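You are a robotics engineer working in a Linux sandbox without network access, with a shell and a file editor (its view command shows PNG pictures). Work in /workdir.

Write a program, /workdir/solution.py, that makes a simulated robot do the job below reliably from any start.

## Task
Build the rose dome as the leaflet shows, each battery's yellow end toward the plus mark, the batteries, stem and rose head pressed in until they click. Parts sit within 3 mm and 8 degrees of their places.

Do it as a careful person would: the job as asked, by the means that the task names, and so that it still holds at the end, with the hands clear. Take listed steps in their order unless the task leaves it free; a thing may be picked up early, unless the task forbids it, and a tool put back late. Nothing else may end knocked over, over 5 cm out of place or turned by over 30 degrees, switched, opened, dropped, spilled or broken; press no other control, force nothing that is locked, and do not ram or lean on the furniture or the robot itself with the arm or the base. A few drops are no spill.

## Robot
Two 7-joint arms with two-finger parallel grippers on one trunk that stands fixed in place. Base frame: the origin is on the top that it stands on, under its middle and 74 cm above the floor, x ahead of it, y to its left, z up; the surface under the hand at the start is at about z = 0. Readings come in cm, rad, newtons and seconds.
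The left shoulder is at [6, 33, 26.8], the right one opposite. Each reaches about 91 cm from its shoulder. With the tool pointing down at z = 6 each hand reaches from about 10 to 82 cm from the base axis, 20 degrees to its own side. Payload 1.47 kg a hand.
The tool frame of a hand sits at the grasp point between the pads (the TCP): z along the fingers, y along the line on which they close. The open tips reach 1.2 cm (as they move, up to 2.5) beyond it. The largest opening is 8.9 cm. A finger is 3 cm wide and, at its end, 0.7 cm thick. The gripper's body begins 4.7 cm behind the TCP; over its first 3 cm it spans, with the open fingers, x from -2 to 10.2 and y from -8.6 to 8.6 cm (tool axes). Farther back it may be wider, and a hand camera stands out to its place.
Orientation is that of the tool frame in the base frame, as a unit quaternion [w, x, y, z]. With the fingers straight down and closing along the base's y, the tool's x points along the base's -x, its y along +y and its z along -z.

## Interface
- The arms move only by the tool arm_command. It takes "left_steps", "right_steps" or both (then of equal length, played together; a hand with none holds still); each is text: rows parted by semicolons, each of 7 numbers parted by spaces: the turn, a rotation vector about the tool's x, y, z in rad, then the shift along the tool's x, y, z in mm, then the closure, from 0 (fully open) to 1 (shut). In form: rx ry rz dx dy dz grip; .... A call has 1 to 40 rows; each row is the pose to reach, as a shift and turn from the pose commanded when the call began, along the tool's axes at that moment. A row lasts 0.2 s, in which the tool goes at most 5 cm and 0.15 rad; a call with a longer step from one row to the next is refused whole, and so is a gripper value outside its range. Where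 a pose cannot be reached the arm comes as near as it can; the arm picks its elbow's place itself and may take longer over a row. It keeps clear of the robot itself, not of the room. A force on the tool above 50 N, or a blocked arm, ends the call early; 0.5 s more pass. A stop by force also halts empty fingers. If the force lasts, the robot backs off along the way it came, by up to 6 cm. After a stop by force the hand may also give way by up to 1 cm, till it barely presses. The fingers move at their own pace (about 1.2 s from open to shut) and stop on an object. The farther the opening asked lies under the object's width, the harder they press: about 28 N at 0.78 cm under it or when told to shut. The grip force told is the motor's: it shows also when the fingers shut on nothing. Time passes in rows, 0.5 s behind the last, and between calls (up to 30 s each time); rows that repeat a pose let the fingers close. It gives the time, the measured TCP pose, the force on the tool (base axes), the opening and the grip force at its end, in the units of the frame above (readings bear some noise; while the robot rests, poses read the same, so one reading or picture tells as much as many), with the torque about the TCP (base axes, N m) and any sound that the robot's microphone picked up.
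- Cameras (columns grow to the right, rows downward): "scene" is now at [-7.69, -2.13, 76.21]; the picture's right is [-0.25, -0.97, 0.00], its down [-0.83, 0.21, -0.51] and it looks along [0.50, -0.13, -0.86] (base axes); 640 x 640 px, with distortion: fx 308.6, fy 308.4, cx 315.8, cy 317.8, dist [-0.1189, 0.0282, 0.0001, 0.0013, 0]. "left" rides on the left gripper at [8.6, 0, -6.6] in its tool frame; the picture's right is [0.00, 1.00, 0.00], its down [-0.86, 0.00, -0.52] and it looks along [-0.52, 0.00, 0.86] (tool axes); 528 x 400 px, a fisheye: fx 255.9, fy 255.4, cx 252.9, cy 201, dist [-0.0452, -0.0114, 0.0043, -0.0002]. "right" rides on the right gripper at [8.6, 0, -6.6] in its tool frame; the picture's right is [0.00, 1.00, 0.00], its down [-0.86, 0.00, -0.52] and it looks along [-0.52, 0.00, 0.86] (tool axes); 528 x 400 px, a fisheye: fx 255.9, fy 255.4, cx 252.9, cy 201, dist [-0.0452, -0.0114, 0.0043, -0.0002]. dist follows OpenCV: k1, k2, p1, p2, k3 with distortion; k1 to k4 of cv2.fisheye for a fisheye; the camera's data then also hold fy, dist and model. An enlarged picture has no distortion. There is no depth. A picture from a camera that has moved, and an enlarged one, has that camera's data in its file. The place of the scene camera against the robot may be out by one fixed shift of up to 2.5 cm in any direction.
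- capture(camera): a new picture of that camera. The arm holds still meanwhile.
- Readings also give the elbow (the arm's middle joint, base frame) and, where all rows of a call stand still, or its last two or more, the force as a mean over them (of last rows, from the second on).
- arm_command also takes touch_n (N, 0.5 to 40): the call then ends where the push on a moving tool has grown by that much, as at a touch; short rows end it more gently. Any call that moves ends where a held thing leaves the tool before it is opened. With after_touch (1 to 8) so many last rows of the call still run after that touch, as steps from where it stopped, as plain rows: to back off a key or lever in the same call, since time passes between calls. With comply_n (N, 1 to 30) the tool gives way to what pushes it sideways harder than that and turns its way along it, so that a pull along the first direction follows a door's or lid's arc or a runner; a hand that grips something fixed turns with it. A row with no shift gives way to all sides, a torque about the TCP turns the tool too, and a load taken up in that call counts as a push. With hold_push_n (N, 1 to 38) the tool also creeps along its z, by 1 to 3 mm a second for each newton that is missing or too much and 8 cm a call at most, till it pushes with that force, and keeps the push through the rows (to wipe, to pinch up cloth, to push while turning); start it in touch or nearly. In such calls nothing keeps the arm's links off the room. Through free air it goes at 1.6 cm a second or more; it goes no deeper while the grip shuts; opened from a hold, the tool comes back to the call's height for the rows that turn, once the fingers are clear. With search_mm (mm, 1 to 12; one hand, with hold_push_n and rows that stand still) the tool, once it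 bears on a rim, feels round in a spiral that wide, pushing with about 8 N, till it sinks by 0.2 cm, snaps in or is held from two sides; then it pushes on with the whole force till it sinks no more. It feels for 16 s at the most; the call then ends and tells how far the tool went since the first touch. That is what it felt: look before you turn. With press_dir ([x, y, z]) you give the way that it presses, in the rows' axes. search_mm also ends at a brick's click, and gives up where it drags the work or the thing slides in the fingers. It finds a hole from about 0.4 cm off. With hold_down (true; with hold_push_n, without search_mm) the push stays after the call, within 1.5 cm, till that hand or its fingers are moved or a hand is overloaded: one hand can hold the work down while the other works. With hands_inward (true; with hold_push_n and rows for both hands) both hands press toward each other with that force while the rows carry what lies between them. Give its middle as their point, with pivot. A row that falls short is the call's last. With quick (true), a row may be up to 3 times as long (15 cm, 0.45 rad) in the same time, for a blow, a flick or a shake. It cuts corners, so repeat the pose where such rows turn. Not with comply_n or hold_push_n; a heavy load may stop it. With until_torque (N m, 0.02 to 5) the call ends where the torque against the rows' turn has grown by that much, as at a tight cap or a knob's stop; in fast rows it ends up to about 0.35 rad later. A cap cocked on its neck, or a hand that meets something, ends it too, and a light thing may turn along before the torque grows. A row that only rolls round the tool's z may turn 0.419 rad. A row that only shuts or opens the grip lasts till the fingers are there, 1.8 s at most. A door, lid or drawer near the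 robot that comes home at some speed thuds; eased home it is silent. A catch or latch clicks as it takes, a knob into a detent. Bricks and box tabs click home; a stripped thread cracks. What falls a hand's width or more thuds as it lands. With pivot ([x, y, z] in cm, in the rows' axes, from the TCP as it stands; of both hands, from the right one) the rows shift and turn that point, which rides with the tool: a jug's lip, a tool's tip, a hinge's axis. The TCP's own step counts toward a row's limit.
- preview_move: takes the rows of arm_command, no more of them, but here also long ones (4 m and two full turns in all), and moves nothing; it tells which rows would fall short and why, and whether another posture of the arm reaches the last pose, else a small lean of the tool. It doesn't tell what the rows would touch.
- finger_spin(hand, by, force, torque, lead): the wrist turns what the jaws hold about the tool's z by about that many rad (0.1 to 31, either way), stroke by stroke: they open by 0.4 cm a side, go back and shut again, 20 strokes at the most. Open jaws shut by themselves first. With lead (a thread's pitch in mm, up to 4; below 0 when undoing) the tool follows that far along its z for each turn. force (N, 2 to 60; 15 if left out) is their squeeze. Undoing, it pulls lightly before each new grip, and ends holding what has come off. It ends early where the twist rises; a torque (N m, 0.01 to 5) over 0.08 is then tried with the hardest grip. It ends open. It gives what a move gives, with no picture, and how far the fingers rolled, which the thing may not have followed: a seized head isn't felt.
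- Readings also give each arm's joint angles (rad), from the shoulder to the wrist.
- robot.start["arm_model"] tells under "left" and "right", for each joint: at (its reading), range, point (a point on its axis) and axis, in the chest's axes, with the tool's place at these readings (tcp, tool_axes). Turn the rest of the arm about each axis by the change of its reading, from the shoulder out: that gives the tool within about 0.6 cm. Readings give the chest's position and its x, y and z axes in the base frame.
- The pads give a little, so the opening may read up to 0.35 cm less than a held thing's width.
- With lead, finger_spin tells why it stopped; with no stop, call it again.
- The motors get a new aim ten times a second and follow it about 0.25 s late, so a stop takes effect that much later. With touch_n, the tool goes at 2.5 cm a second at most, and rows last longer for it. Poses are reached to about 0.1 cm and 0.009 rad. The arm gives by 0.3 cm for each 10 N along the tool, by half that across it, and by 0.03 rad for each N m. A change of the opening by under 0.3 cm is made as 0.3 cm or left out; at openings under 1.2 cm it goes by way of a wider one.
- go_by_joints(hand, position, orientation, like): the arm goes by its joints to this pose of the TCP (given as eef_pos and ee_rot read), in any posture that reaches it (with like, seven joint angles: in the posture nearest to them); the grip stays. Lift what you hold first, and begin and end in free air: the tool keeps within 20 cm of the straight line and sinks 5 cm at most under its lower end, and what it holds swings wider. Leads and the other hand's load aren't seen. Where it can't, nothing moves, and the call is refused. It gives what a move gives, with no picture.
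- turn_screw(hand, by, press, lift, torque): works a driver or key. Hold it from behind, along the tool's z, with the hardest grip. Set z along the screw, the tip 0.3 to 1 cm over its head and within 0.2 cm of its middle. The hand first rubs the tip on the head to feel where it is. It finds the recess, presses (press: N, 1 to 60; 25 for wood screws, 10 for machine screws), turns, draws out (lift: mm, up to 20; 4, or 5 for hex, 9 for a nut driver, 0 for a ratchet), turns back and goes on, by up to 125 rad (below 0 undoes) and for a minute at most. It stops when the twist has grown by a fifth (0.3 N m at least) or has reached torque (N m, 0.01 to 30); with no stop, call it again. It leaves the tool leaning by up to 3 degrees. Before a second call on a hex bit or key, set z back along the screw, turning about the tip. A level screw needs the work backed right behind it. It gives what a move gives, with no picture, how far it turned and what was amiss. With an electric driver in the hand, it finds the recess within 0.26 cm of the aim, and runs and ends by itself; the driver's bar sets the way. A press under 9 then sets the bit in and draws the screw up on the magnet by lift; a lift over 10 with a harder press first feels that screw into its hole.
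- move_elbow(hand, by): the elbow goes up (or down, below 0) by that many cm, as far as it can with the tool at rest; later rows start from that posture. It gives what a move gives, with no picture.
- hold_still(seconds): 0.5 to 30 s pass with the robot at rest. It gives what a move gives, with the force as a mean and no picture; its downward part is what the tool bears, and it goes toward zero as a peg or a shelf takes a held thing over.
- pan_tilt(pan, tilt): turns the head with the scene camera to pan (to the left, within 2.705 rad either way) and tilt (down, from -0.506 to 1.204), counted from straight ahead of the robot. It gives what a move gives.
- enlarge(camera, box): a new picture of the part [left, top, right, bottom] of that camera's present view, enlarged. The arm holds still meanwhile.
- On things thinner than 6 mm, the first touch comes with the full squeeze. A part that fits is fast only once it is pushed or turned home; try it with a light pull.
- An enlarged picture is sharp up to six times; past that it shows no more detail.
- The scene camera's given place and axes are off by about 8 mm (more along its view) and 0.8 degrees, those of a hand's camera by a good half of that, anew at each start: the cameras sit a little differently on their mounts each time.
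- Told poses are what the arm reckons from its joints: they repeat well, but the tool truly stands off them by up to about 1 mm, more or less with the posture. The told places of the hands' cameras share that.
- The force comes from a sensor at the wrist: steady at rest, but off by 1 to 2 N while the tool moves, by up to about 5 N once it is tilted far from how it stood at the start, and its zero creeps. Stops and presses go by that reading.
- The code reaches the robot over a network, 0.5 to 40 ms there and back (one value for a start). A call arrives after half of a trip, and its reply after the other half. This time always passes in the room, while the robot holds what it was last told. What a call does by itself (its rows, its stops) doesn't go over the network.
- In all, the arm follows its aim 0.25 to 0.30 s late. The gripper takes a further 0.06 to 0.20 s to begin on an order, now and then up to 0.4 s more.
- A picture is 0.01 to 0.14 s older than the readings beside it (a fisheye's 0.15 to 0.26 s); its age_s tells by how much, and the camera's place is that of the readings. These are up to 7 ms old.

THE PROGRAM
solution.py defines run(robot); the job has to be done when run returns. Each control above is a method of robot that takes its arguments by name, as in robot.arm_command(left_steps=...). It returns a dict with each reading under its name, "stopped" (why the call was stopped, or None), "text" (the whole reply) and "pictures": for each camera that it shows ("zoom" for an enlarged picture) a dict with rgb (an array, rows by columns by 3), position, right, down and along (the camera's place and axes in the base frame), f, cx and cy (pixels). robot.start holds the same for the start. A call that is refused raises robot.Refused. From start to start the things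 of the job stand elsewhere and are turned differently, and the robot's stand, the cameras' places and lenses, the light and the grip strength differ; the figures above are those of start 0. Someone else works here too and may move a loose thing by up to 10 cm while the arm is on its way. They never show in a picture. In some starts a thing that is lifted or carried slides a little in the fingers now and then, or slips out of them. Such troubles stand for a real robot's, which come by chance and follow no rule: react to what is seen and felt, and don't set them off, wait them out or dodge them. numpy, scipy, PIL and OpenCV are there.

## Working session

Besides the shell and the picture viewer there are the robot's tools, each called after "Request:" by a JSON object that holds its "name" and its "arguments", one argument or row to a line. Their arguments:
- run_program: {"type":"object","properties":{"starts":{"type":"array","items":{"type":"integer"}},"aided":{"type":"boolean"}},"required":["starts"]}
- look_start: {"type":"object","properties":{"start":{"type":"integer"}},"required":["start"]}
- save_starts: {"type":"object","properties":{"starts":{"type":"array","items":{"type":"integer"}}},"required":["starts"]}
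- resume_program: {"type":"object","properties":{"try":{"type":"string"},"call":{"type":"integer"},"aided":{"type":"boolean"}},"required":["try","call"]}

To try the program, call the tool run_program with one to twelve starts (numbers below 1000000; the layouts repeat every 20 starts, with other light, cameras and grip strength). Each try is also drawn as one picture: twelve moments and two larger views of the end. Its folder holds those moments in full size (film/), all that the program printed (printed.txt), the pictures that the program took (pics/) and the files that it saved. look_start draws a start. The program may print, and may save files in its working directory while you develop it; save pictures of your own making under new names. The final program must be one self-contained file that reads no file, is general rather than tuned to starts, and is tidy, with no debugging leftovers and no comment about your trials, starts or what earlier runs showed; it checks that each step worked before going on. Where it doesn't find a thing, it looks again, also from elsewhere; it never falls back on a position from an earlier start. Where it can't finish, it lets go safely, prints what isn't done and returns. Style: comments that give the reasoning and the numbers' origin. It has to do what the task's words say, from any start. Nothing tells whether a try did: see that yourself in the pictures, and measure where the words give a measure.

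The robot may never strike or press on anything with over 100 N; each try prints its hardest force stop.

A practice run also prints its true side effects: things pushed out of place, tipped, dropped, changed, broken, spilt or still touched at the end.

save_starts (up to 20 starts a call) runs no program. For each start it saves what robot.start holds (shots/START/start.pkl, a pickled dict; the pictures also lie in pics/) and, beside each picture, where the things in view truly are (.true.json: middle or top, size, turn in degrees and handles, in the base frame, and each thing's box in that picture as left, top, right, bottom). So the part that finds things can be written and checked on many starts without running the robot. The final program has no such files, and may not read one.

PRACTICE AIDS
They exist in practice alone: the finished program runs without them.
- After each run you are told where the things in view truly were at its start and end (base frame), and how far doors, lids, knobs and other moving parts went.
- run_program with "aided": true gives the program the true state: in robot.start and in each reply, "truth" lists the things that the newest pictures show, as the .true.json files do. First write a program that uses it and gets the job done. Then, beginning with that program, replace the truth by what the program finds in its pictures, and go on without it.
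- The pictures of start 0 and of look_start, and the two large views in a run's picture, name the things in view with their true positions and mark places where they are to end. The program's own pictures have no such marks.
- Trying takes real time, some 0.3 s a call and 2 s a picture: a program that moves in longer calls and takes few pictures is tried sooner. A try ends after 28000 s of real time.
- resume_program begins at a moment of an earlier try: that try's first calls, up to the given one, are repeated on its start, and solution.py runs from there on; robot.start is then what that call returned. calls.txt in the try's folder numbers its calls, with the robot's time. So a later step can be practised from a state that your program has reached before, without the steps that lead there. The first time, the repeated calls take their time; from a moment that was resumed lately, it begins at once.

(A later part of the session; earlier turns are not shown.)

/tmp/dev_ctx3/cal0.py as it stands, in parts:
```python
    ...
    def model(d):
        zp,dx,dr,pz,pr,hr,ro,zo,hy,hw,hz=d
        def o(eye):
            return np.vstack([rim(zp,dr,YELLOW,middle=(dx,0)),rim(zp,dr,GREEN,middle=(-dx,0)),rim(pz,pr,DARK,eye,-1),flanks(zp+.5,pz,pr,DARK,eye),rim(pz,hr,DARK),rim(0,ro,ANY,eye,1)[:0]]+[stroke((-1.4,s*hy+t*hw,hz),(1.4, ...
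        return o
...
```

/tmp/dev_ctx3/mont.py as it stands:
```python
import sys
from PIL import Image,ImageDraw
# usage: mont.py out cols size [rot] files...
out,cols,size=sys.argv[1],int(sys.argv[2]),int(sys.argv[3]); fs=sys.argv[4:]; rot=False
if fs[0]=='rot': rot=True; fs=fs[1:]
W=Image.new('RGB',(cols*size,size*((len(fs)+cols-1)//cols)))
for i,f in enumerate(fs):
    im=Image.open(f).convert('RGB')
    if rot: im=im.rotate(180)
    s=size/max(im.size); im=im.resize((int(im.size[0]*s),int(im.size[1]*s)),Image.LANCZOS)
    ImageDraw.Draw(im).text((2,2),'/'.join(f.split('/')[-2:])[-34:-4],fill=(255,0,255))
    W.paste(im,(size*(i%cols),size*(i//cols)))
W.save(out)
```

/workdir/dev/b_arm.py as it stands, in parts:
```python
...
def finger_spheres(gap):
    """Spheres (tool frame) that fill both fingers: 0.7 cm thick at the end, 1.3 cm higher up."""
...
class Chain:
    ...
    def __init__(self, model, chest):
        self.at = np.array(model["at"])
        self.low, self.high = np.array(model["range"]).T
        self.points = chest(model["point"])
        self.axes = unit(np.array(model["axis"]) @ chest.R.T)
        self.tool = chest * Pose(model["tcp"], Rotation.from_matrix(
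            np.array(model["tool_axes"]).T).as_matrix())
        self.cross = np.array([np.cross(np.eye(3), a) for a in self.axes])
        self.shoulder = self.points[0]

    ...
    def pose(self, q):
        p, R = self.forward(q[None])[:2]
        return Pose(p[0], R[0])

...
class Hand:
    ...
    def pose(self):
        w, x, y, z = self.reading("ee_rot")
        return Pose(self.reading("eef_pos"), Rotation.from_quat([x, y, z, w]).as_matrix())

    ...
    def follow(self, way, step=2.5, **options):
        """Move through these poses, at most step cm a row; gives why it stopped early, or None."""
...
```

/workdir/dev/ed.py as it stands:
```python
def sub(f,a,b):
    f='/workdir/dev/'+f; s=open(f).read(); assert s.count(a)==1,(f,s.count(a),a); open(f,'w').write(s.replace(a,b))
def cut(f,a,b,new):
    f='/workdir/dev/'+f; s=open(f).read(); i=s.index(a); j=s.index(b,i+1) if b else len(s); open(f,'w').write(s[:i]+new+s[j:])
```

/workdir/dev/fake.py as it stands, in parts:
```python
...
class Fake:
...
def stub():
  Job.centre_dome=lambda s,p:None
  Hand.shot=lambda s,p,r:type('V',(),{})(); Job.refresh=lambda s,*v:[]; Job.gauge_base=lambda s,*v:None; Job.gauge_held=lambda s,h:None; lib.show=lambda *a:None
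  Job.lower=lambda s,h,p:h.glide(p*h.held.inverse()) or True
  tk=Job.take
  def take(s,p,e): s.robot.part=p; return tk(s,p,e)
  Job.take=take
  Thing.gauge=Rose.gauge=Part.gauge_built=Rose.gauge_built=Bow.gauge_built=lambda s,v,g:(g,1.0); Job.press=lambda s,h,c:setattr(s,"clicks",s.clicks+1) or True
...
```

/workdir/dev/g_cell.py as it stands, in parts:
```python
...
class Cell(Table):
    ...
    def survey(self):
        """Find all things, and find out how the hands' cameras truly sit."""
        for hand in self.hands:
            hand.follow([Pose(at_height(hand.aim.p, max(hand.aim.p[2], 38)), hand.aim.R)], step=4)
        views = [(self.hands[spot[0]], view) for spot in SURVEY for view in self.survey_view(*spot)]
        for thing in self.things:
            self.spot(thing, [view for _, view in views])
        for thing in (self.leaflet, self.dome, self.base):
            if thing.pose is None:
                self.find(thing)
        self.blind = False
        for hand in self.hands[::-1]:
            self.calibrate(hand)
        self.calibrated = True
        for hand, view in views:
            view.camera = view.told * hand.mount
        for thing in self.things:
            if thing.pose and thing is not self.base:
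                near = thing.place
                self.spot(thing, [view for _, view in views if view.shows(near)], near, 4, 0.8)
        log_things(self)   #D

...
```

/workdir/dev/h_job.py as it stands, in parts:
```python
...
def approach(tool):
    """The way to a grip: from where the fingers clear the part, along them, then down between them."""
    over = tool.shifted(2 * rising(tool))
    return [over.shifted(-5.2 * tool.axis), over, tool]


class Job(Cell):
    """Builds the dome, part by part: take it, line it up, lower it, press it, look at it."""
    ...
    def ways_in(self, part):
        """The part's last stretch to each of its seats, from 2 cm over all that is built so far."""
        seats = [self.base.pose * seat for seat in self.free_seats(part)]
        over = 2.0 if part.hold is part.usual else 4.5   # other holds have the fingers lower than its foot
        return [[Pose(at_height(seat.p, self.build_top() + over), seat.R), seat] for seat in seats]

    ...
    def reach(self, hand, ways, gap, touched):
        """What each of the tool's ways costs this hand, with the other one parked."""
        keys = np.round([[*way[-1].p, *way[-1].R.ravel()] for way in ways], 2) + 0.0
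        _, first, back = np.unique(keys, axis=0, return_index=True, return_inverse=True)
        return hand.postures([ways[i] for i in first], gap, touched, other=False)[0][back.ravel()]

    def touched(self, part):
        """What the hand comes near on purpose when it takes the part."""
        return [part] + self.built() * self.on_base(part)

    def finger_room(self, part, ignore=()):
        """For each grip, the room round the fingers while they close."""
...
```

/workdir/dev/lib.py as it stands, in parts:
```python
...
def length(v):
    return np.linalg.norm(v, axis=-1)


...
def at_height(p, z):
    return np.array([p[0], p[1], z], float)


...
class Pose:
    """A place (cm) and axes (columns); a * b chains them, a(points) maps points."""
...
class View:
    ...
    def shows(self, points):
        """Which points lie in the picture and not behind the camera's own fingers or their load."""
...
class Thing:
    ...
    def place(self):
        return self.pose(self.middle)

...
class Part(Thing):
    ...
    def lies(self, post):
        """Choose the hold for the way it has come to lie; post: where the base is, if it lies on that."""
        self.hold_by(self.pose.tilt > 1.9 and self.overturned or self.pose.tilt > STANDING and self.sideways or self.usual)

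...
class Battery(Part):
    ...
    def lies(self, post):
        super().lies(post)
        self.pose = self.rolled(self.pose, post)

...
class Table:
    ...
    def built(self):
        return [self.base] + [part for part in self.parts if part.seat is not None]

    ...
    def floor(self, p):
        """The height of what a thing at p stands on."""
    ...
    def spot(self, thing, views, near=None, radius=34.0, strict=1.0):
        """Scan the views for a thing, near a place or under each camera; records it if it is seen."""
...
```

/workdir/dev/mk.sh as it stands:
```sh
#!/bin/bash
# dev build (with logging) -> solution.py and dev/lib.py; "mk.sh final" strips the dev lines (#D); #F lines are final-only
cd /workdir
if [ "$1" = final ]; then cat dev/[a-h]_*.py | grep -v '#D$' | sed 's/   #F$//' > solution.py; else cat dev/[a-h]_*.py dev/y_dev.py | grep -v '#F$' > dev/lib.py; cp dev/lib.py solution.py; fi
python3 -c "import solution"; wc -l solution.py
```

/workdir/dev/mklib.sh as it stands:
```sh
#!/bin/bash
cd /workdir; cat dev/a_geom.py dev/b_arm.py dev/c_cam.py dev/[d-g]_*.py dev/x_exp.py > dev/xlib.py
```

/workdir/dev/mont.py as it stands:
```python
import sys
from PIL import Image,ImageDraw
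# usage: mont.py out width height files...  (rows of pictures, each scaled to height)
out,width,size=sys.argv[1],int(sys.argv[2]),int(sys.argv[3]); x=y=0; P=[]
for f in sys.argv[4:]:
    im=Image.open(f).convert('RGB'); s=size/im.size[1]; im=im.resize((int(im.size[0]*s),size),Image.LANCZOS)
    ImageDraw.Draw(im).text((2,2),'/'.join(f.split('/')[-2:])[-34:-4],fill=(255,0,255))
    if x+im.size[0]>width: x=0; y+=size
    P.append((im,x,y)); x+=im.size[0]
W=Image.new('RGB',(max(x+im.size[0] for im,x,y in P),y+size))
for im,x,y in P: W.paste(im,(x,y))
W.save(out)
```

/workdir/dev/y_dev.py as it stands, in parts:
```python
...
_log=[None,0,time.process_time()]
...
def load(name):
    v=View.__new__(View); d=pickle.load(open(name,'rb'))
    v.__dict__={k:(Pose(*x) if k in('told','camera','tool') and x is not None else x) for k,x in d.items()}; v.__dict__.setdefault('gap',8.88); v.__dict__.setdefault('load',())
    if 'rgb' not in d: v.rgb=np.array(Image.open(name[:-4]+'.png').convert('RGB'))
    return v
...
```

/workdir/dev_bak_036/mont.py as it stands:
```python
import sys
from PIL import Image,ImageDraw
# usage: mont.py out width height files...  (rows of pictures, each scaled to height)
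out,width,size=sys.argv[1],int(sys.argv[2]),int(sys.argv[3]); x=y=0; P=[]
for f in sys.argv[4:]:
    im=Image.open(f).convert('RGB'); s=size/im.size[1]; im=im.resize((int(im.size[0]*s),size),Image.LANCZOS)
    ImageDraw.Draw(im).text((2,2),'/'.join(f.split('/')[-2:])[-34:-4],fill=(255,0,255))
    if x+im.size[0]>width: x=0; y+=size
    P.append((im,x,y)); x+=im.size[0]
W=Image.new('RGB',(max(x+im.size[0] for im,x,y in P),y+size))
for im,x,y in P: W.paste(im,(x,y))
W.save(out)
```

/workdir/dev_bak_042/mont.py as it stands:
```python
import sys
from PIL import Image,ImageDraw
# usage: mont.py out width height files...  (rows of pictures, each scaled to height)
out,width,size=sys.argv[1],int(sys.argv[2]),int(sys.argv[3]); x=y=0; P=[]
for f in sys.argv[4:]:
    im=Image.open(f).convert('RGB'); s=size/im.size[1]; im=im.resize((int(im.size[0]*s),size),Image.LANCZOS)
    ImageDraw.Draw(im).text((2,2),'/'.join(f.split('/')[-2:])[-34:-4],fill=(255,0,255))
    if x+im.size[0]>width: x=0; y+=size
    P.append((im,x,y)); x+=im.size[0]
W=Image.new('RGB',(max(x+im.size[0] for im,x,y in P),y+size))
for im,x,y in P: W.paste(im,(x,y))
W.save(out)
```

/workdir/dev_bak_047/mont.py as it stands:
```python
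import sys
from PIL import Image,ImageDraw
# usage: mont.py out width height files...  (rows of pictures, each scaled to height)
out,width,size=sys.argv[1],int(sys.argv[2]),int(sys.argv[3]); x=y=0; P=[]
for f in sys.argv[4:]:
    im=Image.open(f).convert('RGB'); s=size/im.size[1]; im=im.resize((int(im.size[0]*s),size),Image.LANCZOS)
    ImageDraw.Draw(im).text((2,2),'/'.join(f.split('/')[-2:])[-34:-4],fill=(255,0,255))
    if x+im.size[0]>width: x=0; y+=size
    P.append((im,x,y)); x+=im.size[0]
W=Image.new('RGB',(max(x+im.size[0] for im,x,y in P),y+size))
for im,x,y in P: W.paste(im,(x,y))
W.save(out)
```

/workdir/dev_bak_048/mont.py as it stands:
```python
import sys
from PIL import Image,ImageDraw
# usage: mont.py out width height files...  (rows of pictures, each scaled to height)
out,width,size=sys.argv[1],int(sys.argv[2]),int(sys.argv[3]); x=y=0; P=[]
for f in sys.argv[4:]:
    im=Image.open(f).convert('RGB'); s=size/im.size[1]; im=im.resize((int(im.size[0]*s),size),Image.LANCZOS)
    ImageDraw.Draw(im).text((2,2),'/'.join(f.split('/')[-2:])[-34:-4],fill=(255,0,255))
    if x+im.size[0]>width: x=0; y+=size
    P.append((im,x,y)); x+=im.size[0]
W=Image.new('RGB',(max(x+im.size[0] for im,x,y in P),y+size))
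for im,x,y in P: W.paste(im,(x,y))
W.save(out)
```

```bash
cd /workdir && grep -c "TRAVEL STOPPED" runs/04[0-9]*/log.txt | grep -v ":0"; grep -h "^refused" runs/04[3-9]*/log.txt | wc -l; grep -h "^SHORT" runs/04[3-9]*/log.txt | cut -c1-400; grep -h "TRAVEL STOPPED" runs/04[0-8]*/log.txt | cut -c1-220 | head -12; cat dev/a_geom.py | head -60
```

```text
runs/048_start1008/log.txt:4
runs/049_start2111/log.txt:22
46
SHORT [21.09 20.87  8.26] [20.36 18.67  3.28] [-0.41 -0.69  0.47  3.1   0.98  1.25 -2.56] [-0.95] [-0.7 -0.5 -1. ] ['clock: 634.5', "left hand out of reach, approached as far as the arm can: row 4 (row 4: the arm would meet the robot's body; short by 0.5 cm and 0.0 rad)", "left joints allow a turn about the tool's z of: [0.0, -0.175]"]
SHORT [30.02 17.17 18.04] [31.92 18.8  21.  ] [ 0.94  1.1   0.3   0.52  0.01  2.12 -0.36] [6.68] [ 0.2 -0.5 -0.1] ['clock: 321.4', 'right hand out of reach, approached as far as the arm can: row 4 (row 4: the arm is stretched; short by 1.1 cm and 0.0 rad)', "right joints allow a turn about the tool's z of: [3.491, -2.793]"]
SHORT [37.19 -5.86 15.1 ] [ 37.31 -14.22  19.49] [ 1.11  1.32  0.    0.38 -0.52  2.43  0.9 ] [4.51] [ 0.  -1.9  3.3] ['clock: 369.5', 'left hand out of reach, approached as far as the arm can: row 1 (row 1: the arm is stretched; short by 1.5 cm and 0.0 rad)', "left joints allow a turn about the tool's z of: [4.014, -2.269]"]
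SHORT [30.52  6.84 15.86] [31.2   7.93 16.52] [ 0.98  1.25  0.07  0.43  0.01  2.51 -0.18] [7.5] [-0.6  0.8 -0.2] ['clock: 462.8', 'right hand out of reach, approached as far as the arm can: row 6 (row 6: the arm is stretched; short by 1.4 cm and 0.0 rad)', "right joints allow a turn about the tool's z of: [3.316, -2.967]"]
SHORT [33.65 -9.3  10.06] [33.39 -9.55  9.  ] [ 0.57 -0.14  0.12  2.6   0.08  0.67  1.03] [3.18] [-1.1 -5.1 21.1] ['clock: 651.2', "right joints allow a turn about the tool's z of: [1.92, -4.189]", 'stops so far: 6, the hardest at 111 N']
SHORT [33.32 -9.5  16.23] [33.74 -9.48 17.26] [ 0.57 -0.29  0.14  2.53  0.05  0.89  1.07] [8.78] [ 0.1  0.  -0.8] ['clock: 654.8', "right joints allow a turn about the tool's z of: [2.094, -5.061]", 'stops so far: 6, the hardest at 111 N']
SHORT [ 47.98 -19.7   27.3 ] [ 48.11 -19.75  28.13] [ 0.89  0.96  0.03  0.46 -0.02  1.72  0.12] [6.34] [ 0.2 -0.8 -3.1] ['clock: 1106.0', 'left hand out of reach, approached as far as the arm can: row 7 (row 7: the arm is stretched; short by 0.8 cm and 0.0 rad)', "left joints allow a turn about the tool's z of: [3.142, -2.967]"]
SHORT [ 47.96 -19.59  27.7 ] [ 47.98 -19.7   28.3 ] [ 0.89  0.98  0.03  0.42 -0.02  1.74  0.12] [6.75] [ 0.1 -0.7 -2.8] ['clock: 1106.7', 'left hand out of reach, approached as far as the arm can: row 1 (row 1: the arm is stretched; short by 0.6 cm and 0.0 rad)', "left joints allow a turn about the tool's z of: [3.142, -2.967]"]
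SHORT [47.37  2.79  2.77] [47.52  5.81  2.79] [ 1.    1.47 -0.15  0.43 -0.45  2.06  2.45] [0.47] [-0.9 -1.   0.1] ['clock: 1807.4', 'right hand out of reach, approached as far as the arm can: row 5 (row 5: the arm is stretched; short by 0.6 cm and 0.0 rad)', "right joints allow a turn about the tool's z of: [0.698, -5.585]"]
SHORT [47.27  2.81  2.98] [47.36  7.16  7.59] [ 1.04  1.46 -0.32  0.46 -0.29  2.03  2.42] [0.67] [-1.5 -0.5  1.1] ['clock: 1808.2', 'right hand out of reach, approached as far as the arm can: row 1 (row 1: the arm is stretched; short by 1.1 cm and 0.0 rad)', "right joints allow a turn about the tool's z of: [0.698, -5.585]"]
SHORT [47.23  3.23  5.27] [47.28  7.18  7.79] [ 1.05  1.48 -0.43  0.37 -0.21  2.1   2.37] [2.45] [-0.9 -1.1  0.1] ['clock: 1810.5', 'right hand out of reach, approached as far as the arm can: row 3 (row 3: the arm is stretched; short by 0.8 cm and 0.0 rad)', "right joints allow a turn about the tool's z of: [0.698, -5.411]"]
SHORT [21.32 -4.78 14.53] [ 18.57 -24.68  16.47] [ 1.16  1.39  0.06  0.48  0.    2.76 -1.57] [4.05] [-0.3  0.2  0.8] ['clock: 2368.8', 'left hand out of reach, approached as far as the arm can: row 4 (row 4: the arm is stretched; short by 1.6 cm and 0.0 rad)', "left joints allow a turn about the tool's z of: [1.222, -4.538]"]
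TRAVEL STOPPED right stopped (right hand): the force on the tool passed its limit at 63 N (the readings are from after the stop); the commanded pose is now the measured one [ 52.95 -82.57   7.9 ] [ 28.89 -99.36   9.  ]
TRAVEL STOPPED right stopped (right hand): the force on the tool passed its limit at 61 N (the readings are from after the stop); the commanded pose is now the measured one [ 51.46 -81.61   7.54] [ 32.47 -90.86   9.  ]
TRAVEL STOPPED right stopped (right hand): the force on the tool passed its limit at 81 N (the readings are from after the stop); the commanded pose is now the measured one [ 51.18 -81.23   7.72] [  28.44 -101.82    9.  
TRAVEL STOPPED right stopped (right hand): the force on the tool passed its limit at 107 N (the readings are from after the stop); the commanded pose is now the measured one [ 44.89 -84.42   7.74] [ 30.95 -88.05   9.  ]
from copy import copy
from functools import cached_property, partial

import cv2
import numpy as np
from scipy import ndimage
from scipy.optimize import least_squares
from scipy.sparse.csgraph import dijkstra
from scipy.spatial.transform import Rotation

# ---------------------------------------------------------------- geometry

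X, Y, UP = np.eye(3)
TURN = 2 * np.pi


class Trouble(Exception):
    """A step did not work out; the text says what was seen or felt."""


class Lost(Trouble):
    """A thing is not where it should be, and has to be looked for."""

    def __init__(self, thing, how="is gone from where it was"):
        super().__init__(f"the {thing.name} {how}")
        self.thing = thing


def unit(v):
    v = np.asarray(v, float)
    return v / (np.linalg.norm(v, axis=-1, keepdims=True) + 1e-12)


def length(v):
    return np.linalg.norm(v, axis=-1)


def rot(vector):
    return Rotation.from_rotvec(vector).as_matrix()


def rotvec(matrix):
    return Rotation.from_matrix(matrix).as_rotvec()


def heading(angle):
    return np.stack([np.cos(angle), np.sin(angle), np.zeros_like(angle)], -1)


def bearing(v):
    return float(np.arctan2(v[1], v[0]))


def wrap(angle, period=TURN):
    return (angle + period / 2) % period - period / 2


def at_height(p, z):
    return np.array([p[0], p[1], z], float)
```

```bash
cd /workdir && python3 -c "
import pickle
s=pickle.load(open('shots/0/start.pkl','rb')); print(s['arm_model']['left']['range'])"; cat /tmp/side.py; cat dev/sum.py | head -30; sed -n 60,128p dev/a_geom.py
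```

```text
[[-3.05433, 3.05433], [-2.02458, 2.05949], [-3.05433, 3.05433], [-0.05236, 3.15905], [-3.05433, 3.05433], [-1.65806, 3.10669], [-3.05433, 3.05433]]
import sys; sys.path.insert(0,'/workdir/dev')
from fake import *
stub()
rnd=np.random.default_rng(1)
for n in map(int,sys.argv[1:]):
    lib._log[0]=open(f'/tmp/fake{n}.txt','w'); r,j=setup(n); j.blind=False; out=[]
    for h in j.hands: h.follow([Pose(at_height(h.aim.p,38),h.aim.R)])
    for k,p in enumerate(j.parts[:6]):
        if k>=4:
            w=j.ways_aside(p,3)[rnd.integers(24)][-1]; t,b=p.rests[0 if k==4 else 2]
            rest=Pose(R=rot(np.radians(t)*heading(np.radians(b)))); rest=rest.shifted(-at_height(rest(p.solid[:,:3].mean(0)),p.lowest(rest)))
            if k==5: rest=rest.shifted((.61-rest.p[2])*UP)
            p.pose=upright(at_height(w.p,0),rnd.uniform(0,7))*rest; p.lies(None)
            o=j.plan(p,j.ways_in(p)); out.append(f'{p.name} at {p.place.round(0)} room>0:{(j.finger_room(p)>0).sum()} opts {len(o)}')
            try: j.build_in(p); out.append('ok')
            except Trouble as e:
                out.append(f'[{e}]')
                for h in j.hands: h.part=None
        if not p.seat: p.seat=j.free_seats(p)[0]; p.pose=j.base.pose*p.seat
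    print(n,j.base.place.round(0),round(np.degrees(j.base.pose.yaw)),*out,flush=True)
# one line per part of each run: python3 dev/sum.py runs/032*
import sys,re
for d in sys.argv[1:]:
    print('##',d.split('/')[-1]); line=''
    def br(l,k=0): return re.sub(r'\s+',' ',re.findall(r'\[([^]]*)\]',l)[k]).strip().replace('0.','.')
    for l in open(d+'/log.txt'):
        w=l.split()
        if not w: continue
        sc=re.search(r'score (\S+)',l); sc=sc and sc.group(1)[-3:]
        if w[0]=='=====':
            if line: print(line)
            line=w[-2]+':'
        elif w[0]=='tips': line+=' '+l.strip()
        elif w[0]=='gauge': line+=f' g{sc}'
        elif w[0]=='closed': line+=' c'+w[1]
        elif w[0]=='glance' and w[1]=='base' and line and not line.startswith(' '): line+=' '+w[2][0].upper()
        elif w[0]=='base': line+=f' b{sc}z{br(l).split()[2]}'
        elif w[0]=='held': line+=f' h[{br(l)}]{sc}'
        elif w[0]=='lowered': line+=' v'+br(l).split()[2]
        elif w[0]=='SEARCH': line+=f' S[{br(l)}]'
        elif w[0]=='press': F=br(l,1).split()[2]; line=re.sub(r' p[-\d.]+$','',line)+' p'+F
        elif w[0]=='HEARD': line+=' *'+w[1]
        elif w[0]=='inspect': line+=f' i[{br(l)}]t{w[-3]} {sc}'
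        elif w[0] in('SLIP','TROUBLE','GAVE','FIND','MAKE','END','MOVED'): line+=' <'+re.sub(r'\s+',' ',l.strip())[:110]+'>'
        elif w[0] in('SHORT','TRAVEL','refused') or w[0]=='STOP' and 'it sank' not in l: line+=' !'+w[0]
    print(line)


def between(a, b):
    """The shortest rotation that takes direction a to direction b."""
    a, b = unit(a), unit(b)
    axis = np.cross(a, b)
    if length(axis) < 1e-9:
        axis = np.cross(a, X if abs(a[0]) < 0.9 else Y) * 1e-9
    return rot(unit(axis * 1e6) * np.arctan2(length(axis), a @ b))


def axes_from(z, y):
    """Right-handed axes with the given z, and y as near the given y as can be."""
    z = unit(z)
    y = unit(y - z * (z @ y))
    return np.column_stack([np.cross(y, z), y, z])


def pointing_down(camera_side, lean=0.0):
    """Tool axes: fingers down, the camera on the side with this bearing.

    With lean > 0 the hand leans toward the camera, which then looks more level.
    """
    return axes_from(-UP, np.cross(-UP, heading(camera_side))) @ rot(-lean * Y)


class Pose:
    """A place (cm) and axes (columns); a * b chains them, a(points) maps points."""

    def __init__(self, p=(0, 0, 0), R=np.eye(3)):
        self.p, self.R = np.array(p, float), np.array(R, float)

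    def __mul__(self, other):
        return Pose(self(other.p), self.R @ other.R)

    def __call__(self, points):
        return np.asarray(points, float) @ self.R.T + self.p

    def inverse(self):
        return Pose(-self.R.T @ self.p, self.R.T)

    def shifted(self, by):
        return Pose(self.p + by, self.R)

    def turned(self, by, about):
        """Turned by this rotation vector about a point."""
        return Pose(about, rot(by)) * self.shifted(-about)

    def toward(self, other, share):
        return Pose(self.p + share * (other.p - self.p),
                    self.R @ rot(share * rotvec(self.R.T @ other.R)))

    @property
    def axis(self):
        return self.R[:, 2]

    @property
    def yaw(self):
        return bearing((between(self.axis, UP) @ self.R)[:, 0])

    @property
    def tilt(self):
        return float(np.arccos(np.clip(self.R[2, 2], -1, 1)))


def upright(p, yaw=0.0):
    return Pose(p, rot(yaw * UP))
```

```bash
cd /workdir && python3 - <<'E'
import sys; sys.path.insert(0,'dev')
from ed import *
sub('b_arm.py',"""        self.points = chest(model["point"])
""","""        self.low[3] = 0.45   # with the elbow any straighter, the robot counts the arm as stretched
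        self.points = chest(model["point"])
""")
sub('g_cell.py',"""        for thing in self.things:
            if thing.pose and thing is not self.base:
                near = thing.place
                self.spot(thing, [view for _, view in views if view.shows(near)], near, 4, 0.8)
""","""        # Till now two views could disagree by so much that one battery passed for both.
        rough = {thing: thing.place for thing in self.things if thing.pose and thing is not self.base}
        for battery in self.parts[:2]:
            battery.pose = None
        for thing, near in rough.items():
            if not self.spot(thing, [view for _, view in views if view.shows(near)], near, 4, 0.8) and thing.rests:
                thing.pose = None
                self.spot(thing, [view for _, view in views])
""")
E
cat > /tmp/st.py <<'E'
import sys,glob; sys.path.insert(0,'/workdir/dev')
from fake import *
stub()
def state(d,k,m=None):
    n=int(d.split('start')[-1])%20; r=Fake(n); j=Job(r); r.job=j; r.part=None; j.blind=False; j.calibrated=True
    c=pickle.load(open(f'{d}/cp{k}.pkl','rb')); P=lambda x:x and Pose(*x)
    for t,(a,b,e) in zip(j.things,c['things']): t.pose,t.seat,t.last_place=P(a),P(b),e
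    for h in j.hands: h.follow([Pose(at_height(h.aim.p,38),h.aim.R)])
    p=j.parts[k]
    if m:
        f=sorted(glob.glob(f'{d}/m*_{m}.pkl'))[-1]; p.pose=Pose(*pickle.load(open(f,'rb'))[0]); p.lies(None)
    return j,p
if __name__=='__main__':
  lib._log[0]=open('/tmp/l.txt','w')
  for s,k,m in ((2002,4,'rest_stem'),(2007,4,'rest_stem'),(2216,4,'rest_stem'),(2003,4,'rest_stem'),(2003,4,'take_stem'),(2111,5,'rest_pair')):
    j,p=state(f'/workdir/runs/049_start{s}',k,m)
    room=j.finger_room(p); takes=[approach(p.pose*g)[::2] for g,_ in p.grips]
    fingers = np.vstack([finger_spheres(gap) for gap in np.linspace(np.mean(p.widths), p.wide, 3)])
    low=np.array([((p.pose*g)(fingers[:,:3])[:,2]-fingers[:,3]).min()-j.floor(p.place) for g,_ in p.grips])
    ok=np.flatnonzero(room>-.15)
    print(s,p.pose.p,np.degrees(p.pose.tilt).round(),'floor',j.floor(p.place),'best lows',np.sort(low)[::-1][:6],'ok',ok,room[ok])
    for h in j.hands:
        c=j.reach(h,takes,p.wide,j.touched(p)); ends=j.ways_in(p); puts=[[q*g for q in w] for g,_ in p.grips for w in ends]
        e=j.reach(h,puts,np.mean(p.widths),j.built()).reshape(len(takes),-1).min(1); print('  ',h.name,c[ok],e[ok],np.isfinite(e).sum())
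E
dev/mk.sh && python3 /tmp/st.py
```

```text
2557 solution.py
2002 [ 26.25 -17.36   0.7 ] 95.0 floor 0.0 best lows [ 0.03  0.03  0.03  0.02 -0.56 -0.56] ok [ 4 20 36 52] [0.48 0.48 0.48 0.47]
   left [ inf 2.95  inf  inf] [1.02 2.31 0.98 0.88] 64
   right [ inf 2.76  inf  inf] [0.85 2.09 0.78 0.76] 64
2007 [ 36.43 -14.65   0.85] 94.0 floor 0.0 best lows [ 0.18  0.17  0.17  0.16 -0.3  -0.3 ] ok [] []
   left [] [] 64
   right [] [] 64
2216 [37.44 37.63  1.79] 94.0 floor 1.0 best lows [-0.03 -0.03 -0.03 -0.04 -0.28 -0.28] ok [] []
   left [] [] 64
   right [] [] 64
2003 [42.18 28.71  1.86] 95.0 floor 1.0 best lows [ 0.02  0.02  0.02  0.01 -0.31 -0.31] ok [ 3 19 35 51] [0.47 0.47 0.47 0.46]
   left [ inf 3.24 3.07 1.96] [1.16 2.42 0.67 0.85] 64
   right [1.34 1.08 0.93 0.78] [1.18 2.42 0.84 1.09] 64
2003 [41.69 28.65  1.78] 95.0 floor 1.0 best lows [-0.05 -0.05 -0.05 -0.06 -0.39 -0.39] ok [] []
   left [] [] 64
   right [] [] 64
2111 [43.28 26.46  1.67] 84.0 floor 1.0 best lows [ 0.05  0.04  0.03 -3.9  -3.94 -3.97] ok [0 2 4] [0.57 0.56 0.55]
   left [1.48 1.41 1.38] [1.42 1.54 1.98] 6
   right [2.67 2.89 3.02] [1.45 1.56 1.82] 6
```

```bash
cd /workdir && cat > /tmp/st2.py <<'E'
import sys; sys.path.insert(0,'/tmp')
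from st import *
lib._log[0]=open('/tmp/l.txt','w')
j,p=state('/workdir/runs/049_start2007',4,'rest_stem')
print([(t.name,t.place.round(1)) for t in j.things if t.pose and length((t.place-p.place)[:2])<16], j.base.place)
E
python3 /tmp/st2.py; ls runs/049_start2007/s*rest_stem*; python3 dev/mont.py /tmp/m.jpg 1400 350 $(ls runs/049_start2007/s*rest_stem* | tail -1) $(ls runs/049_start2002/s*_stem* | tail -3); grep -A22 "size up stem" runs/049_start2002/log.txt | cut -c1-200 | head -24
```

```text
[('base', array([35.3, -5.8,  0. ])), ('moss cover', array([35.3, -5.8,  2.4])), ('battery', array([37.9, -6.5,  2.7])), ('battery', array([32.6, -5.1,  2.7])), ('light ring', array([35.3, -5.8,  5.2])), ('stem', array([ 36.4, -14.6,   0.8]))] [35.25 -5.76  0.  ]
runs/049_start2007/s036_rest_stem.jpg
runs/049_start2007/s037_rest_stem.jpg
size up stem [ 26.25 -17.36   0.7 ] tilt 95 score 0.79
TRUE stem ([25.3, -13.6, 0.5], 94)
plan stem 2 [(6.2, 'r', 1.2, 0.48), (6.8, 'l', 1.2, 0.48)]
  [039_take_stem cpu 44]
gauge [ 26.27 -17.32   0.78] moved [0.02 0.04 0.08] yaw -166.4 tilt 94.6 score 0.78
closed 0.57 26.9 off [-0.01 -0.   -0.  ] F [-0.2 -0.3  0.1]
refused right [ 24.65 -10.43   9.62] [19.01  2.87 15.56] [-0.23 -0.41  1.32  2.58  0.1   1.    2.27] [1.13 0.15 0.07 2.05 0.04 1.39 0.1 ]
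  [040_base cpu 45]
base [21.7  -1.5  -0.03] moved [-0.09 -0.05 -0.03] yaw -95.5 score 0.50 top [-0.02  0.03 -0.  ] 0.88
backdrop [-0.96 -2.31  0.  ]
  [041_held_stem cpu 45]
held [-0.49  0.    0.11] [ 0.07 -0.33 -0.  ] score 0.79 gap 0.61
lowered [-0.01 -0.02  2.05] F [-0.2 -0.3  1.4] M [0.07, -0.03, -0.14] 0.61 3
TROUBLE stem there is no room to bring it over the base
===== stem 469.2
lowered [-0.02  0.04 -0.29] F [-0.4  0.2  0.6] M [0.09, -0.05, 0.02] 0.57 3
plan stem 0 []
plan stem 0 []
plan stem 0 []
plan stem 0 []
MAKE WAY stem
plan stem 0 []
plan stem 0 []
```

View /tmp/m.jpg

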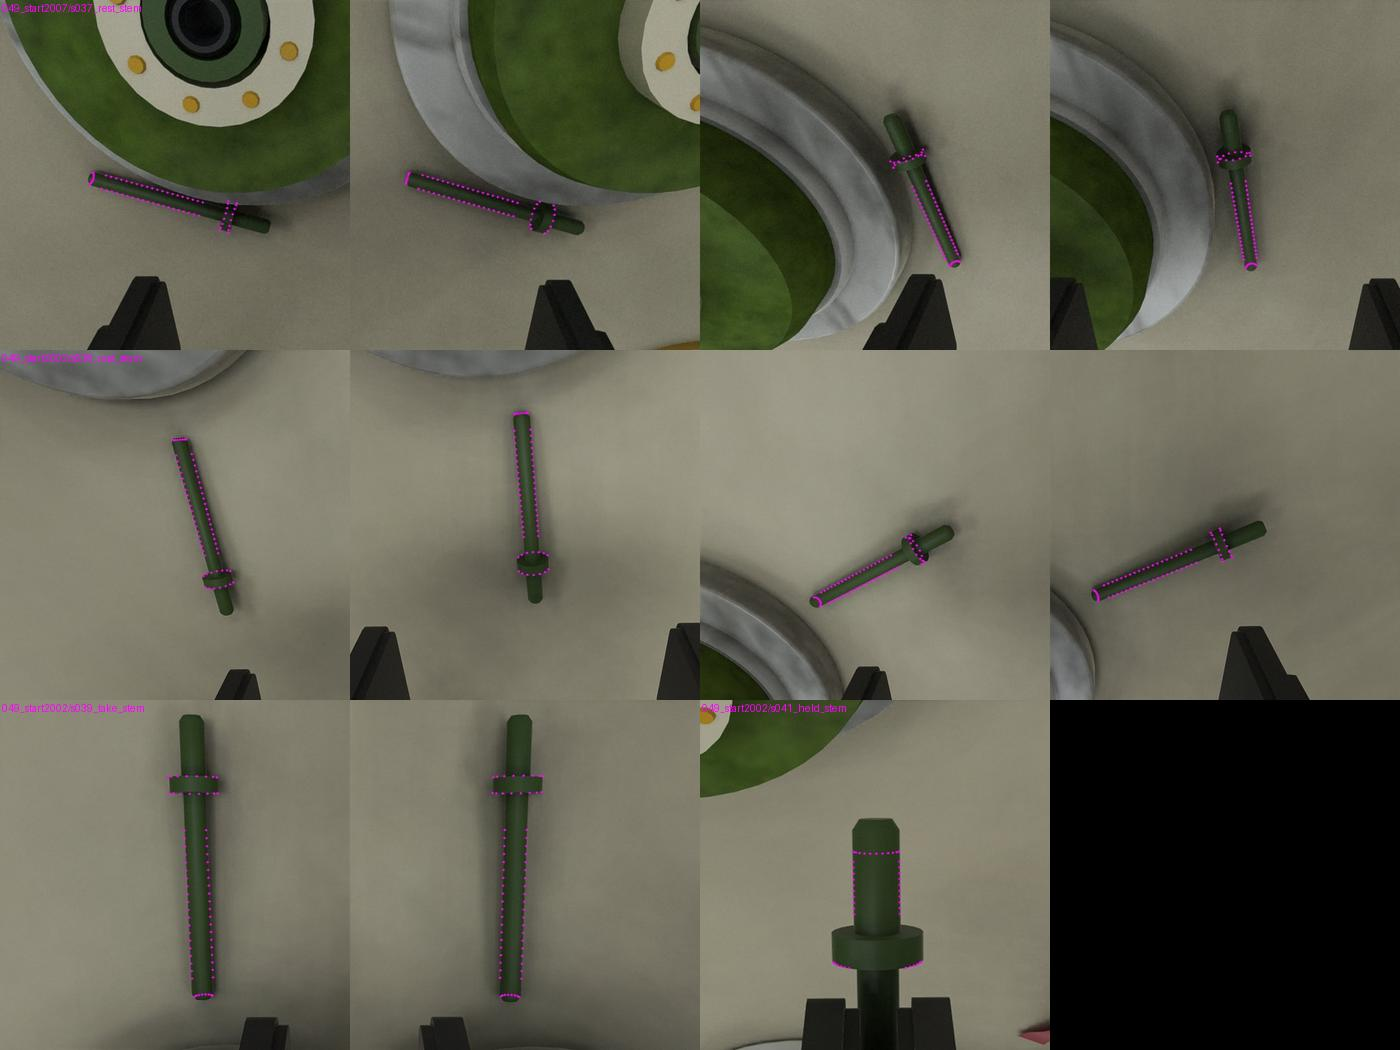

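```bash
cd /workdir && awk '/===== leaf pair/{f=1} f' runs/049_start2108/log.txt | grep -E "^(=====|TROUBLE|TRUE|size up|turned over|plan|closed|gauge|lowered|held)" | cut -c1-170 | sed -n 6,40p; grep -n "def pair_outline" -B22 -A14 dev/d_parts.py
```

```text
TROUBLE leaf pair the leaf pair was dropped
===== leaf pair 1120.2
size up leaf pair [29.37 14.15  1.73] tilt 177 score 0.66
TRUE leaf pair ([29.5, 14.1, 0.9], 178)
plan leaf pair 3 [(19.4, 'r', -0.4, 1.46), (20.8, 'l', 1.0, 1.43), (22.8, 'l', 0.85, 1.45)]
gauge [29.38 14.25  1.76] moved [0.01 0.11 0.03] yaw 28.4 tilt 177.3 score 0.66
closed 1.34 27.8 off [ 0.38 -0.14  0.23] F [ 0.1 -0.2  0.1]
lowered [-0.03  0.11  0.65] F [0.  0.1 0.6] M [0.08, -0.06, -0.04] 1.34 3
turned over 108.68657587951567 [27.47 47.61  2.28]
size up leaf pair [27.79 48.91  1.73] tilt 177 score 0.71
TRUE leaf pair ([27.9, 48.9, 0.9], 178)
plan leaf pair 12 [(14.7, 'l', -0.65, 1.47), (15.6, 'r', 1.1, 1.41), (15.7, 'l', -0.55, 1.47)]
gauge [27.79 48.88  1.72] moved [-0.   -0.03 -0.01] yaw 179.9 tilt 177.1 score 0.68
closed 1.34 27.9 off [0.1  0.07 0.16] F [0.3 1.7 3.6]
lowered [0.09 0.01 0.75] F [-0.1 -0.1  0.1] M [-0.09, -0.04, -0.07] 1.34 3
turned over 94.14649634353033 [ 37.59 -14.98   2.05]
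size up leaf pair [ 39.03 -16.82   1.77] tilt 177 score 0.62
TRUE leaf pair ([39.0, -16.8, 0.9], 178)
plan leaf pair 12 [(13.5, 'r', -0.65, 1.52), (14.8, 'l', 1.1, 1.45), (14.8, 'l', -0.65, 1.52)]
gauge [ 39.03 -16.8    1.74] moved [ 0.    0.02 -0.03] yaw 35.3 tilt 177.2 score 0.51
closed 1.34 27.4 off [0.04 0.06 0.12] F [0.6 0.7 2.8]
lowered [-0.02  0.    0.8 ] F [-0.5 -0.1  0.3] M [0.09, 0.04, 0.04] 1.34 3
turned over 94.22007911362567 [ 37.48 -15.     2.1 ]
size up leaf pair [ 38.65 -16.15   1.75] tilt 177 score 0.62
TRUE leaf pair ([38.8, -16.3, 0.9], 178)
plan leaf pair 12 [(15.1, 'r', -0.65, 1.49), (16.0, 'r', -0.55, 1.49), (16.2, 'l', -0.65, 1.49)]
gauge [ 38.68 -16.14   1.72] moved [ 0.03  0.01 -0.03] yaw 56.6 tilt 177.3 score 0.66
closed 1.34 27.5 off [0.03 0.05 0.15] F [-1.2 -1.1  5.1]
lowered [-0.01  0.05  0.88] F [-0.2  1.4  0.9] M [0.03, 0.04, 0.01] 1.34 3
turned over 93.82385567057429 [ 37.5  -14.95   2.17]
size up leaf pair [ 38.35 -16.12   1.77] tilt 177 score 0.65
TRUE leaf pair ([38.4, -16.2, 0.9], 178)
plan leaf pair 12 [(13.6, 'r', -0.65, 1.52), (14.8, 'l', -0.65, 1.52), (15.0, 'r', -0.55, 1.52)]
gauge [ 38.35 -16.11   1.74] moved [-0.01  0.   -0.03] yaw 43.2 tilt 177.3 score 0.52
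closed 1.34 28.2 off [0.07 0.05 0.06] F [-0.3 -0.7  3.1]
```

```bash
cd /workdir && python3 dev/sum.py runs/04[4-9]* | grep "^ring" | grep -o "t[0-9.]* \.[0-9]*" | awk '{print $2}' | sort | tr '\n' ' '; echo; python3 dev/sum.py runs/049_start2108 | grep "^ring" | cut -c1-300;  python3 dev/sum.py runs/04[4-9]* | grep "^ring" | grep -o " g\.[0-9]*" | sort | tr '\n' ' '; grep -n "def ring_outline" -A12 dev/d_parts.py
```

```text
.00 .00 .00 .00 .00 .35 .38 .82 .85 .92 .94 .97 .97 .98 .98 .98 .99 .99 .99 .99 
ring: g.99 c4.54 <TROUBLE light ring the light ring was dropped>
ring: <FIND light ring> <FIND light ring> <TROUBLE light ring the light ring is nowhere to be seen>
ring: <FIND light ring> g.37 c4.48 b.74z-.03 h[.09 .05 -.].20 v1.18 v.02 b.57z-.03 i[-.09 -.07 .]t20.1 .38 <TROUBLE light ring it sits loose, 0.1 cm and 20 degrees off its place>
ring: g.41 c4.48 b.67z-.01 h[-.08 .08 -.01].18 v-.06 b.57z-. i[-.05 -.12 .01]t5.0 .35 L
 g.00  g.00  g.00  g.00  g.00  g.00  g.00  g.00  g.00  g.00  g.00  g.00  g.37  g.41  g.60  g.63  g.64  g.85  g.93  g.97  g.98  g.98  g.99  g.99  g.99  g.99  g.99  g.99  g.99  g.99  g.99  g.99  g.99 78:def ring_outline(eye):
79-    """The face that shows, with the lamps if that is the top. Seen edge on, light and shade may be any way round."""
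80-    top, edge_on = eye[2] > 0.55, abs(eye[2]) < 0.5 * length(eye[:2])
81-    rows = [rim(1.1 * top, 2.2, ANY if edge_on else BRIGHT, n=32), rim(1.1 * top, 1.3, ANY if edge_on else DARK, n=24)]
82-    rows += [rim(1.1, 0.185, YELLOW, middle=1.755 * heading(k * TURN / 8), n=6) for k in range(8) if top]
83-    if edge_on:
84-        rows += [rim(1.1 - 1.1 * top, 2.2, ANY, eye, 1, n=32), flanks(0, 1.1, 2.2, ANY, eye, 4)]
85-    return np.vstack(rows)
86-
87-
88-def stem_outline(eye):
89-    return np.vstack([flanks(2.6, STEM_LENGTH - 0.2, STEM_R, GREEN, eye, 20),
90-                      rim(STEM_LENGTH - 0.05, STEM_R - 0.04, GREEN, eye, -1, n=16),
```

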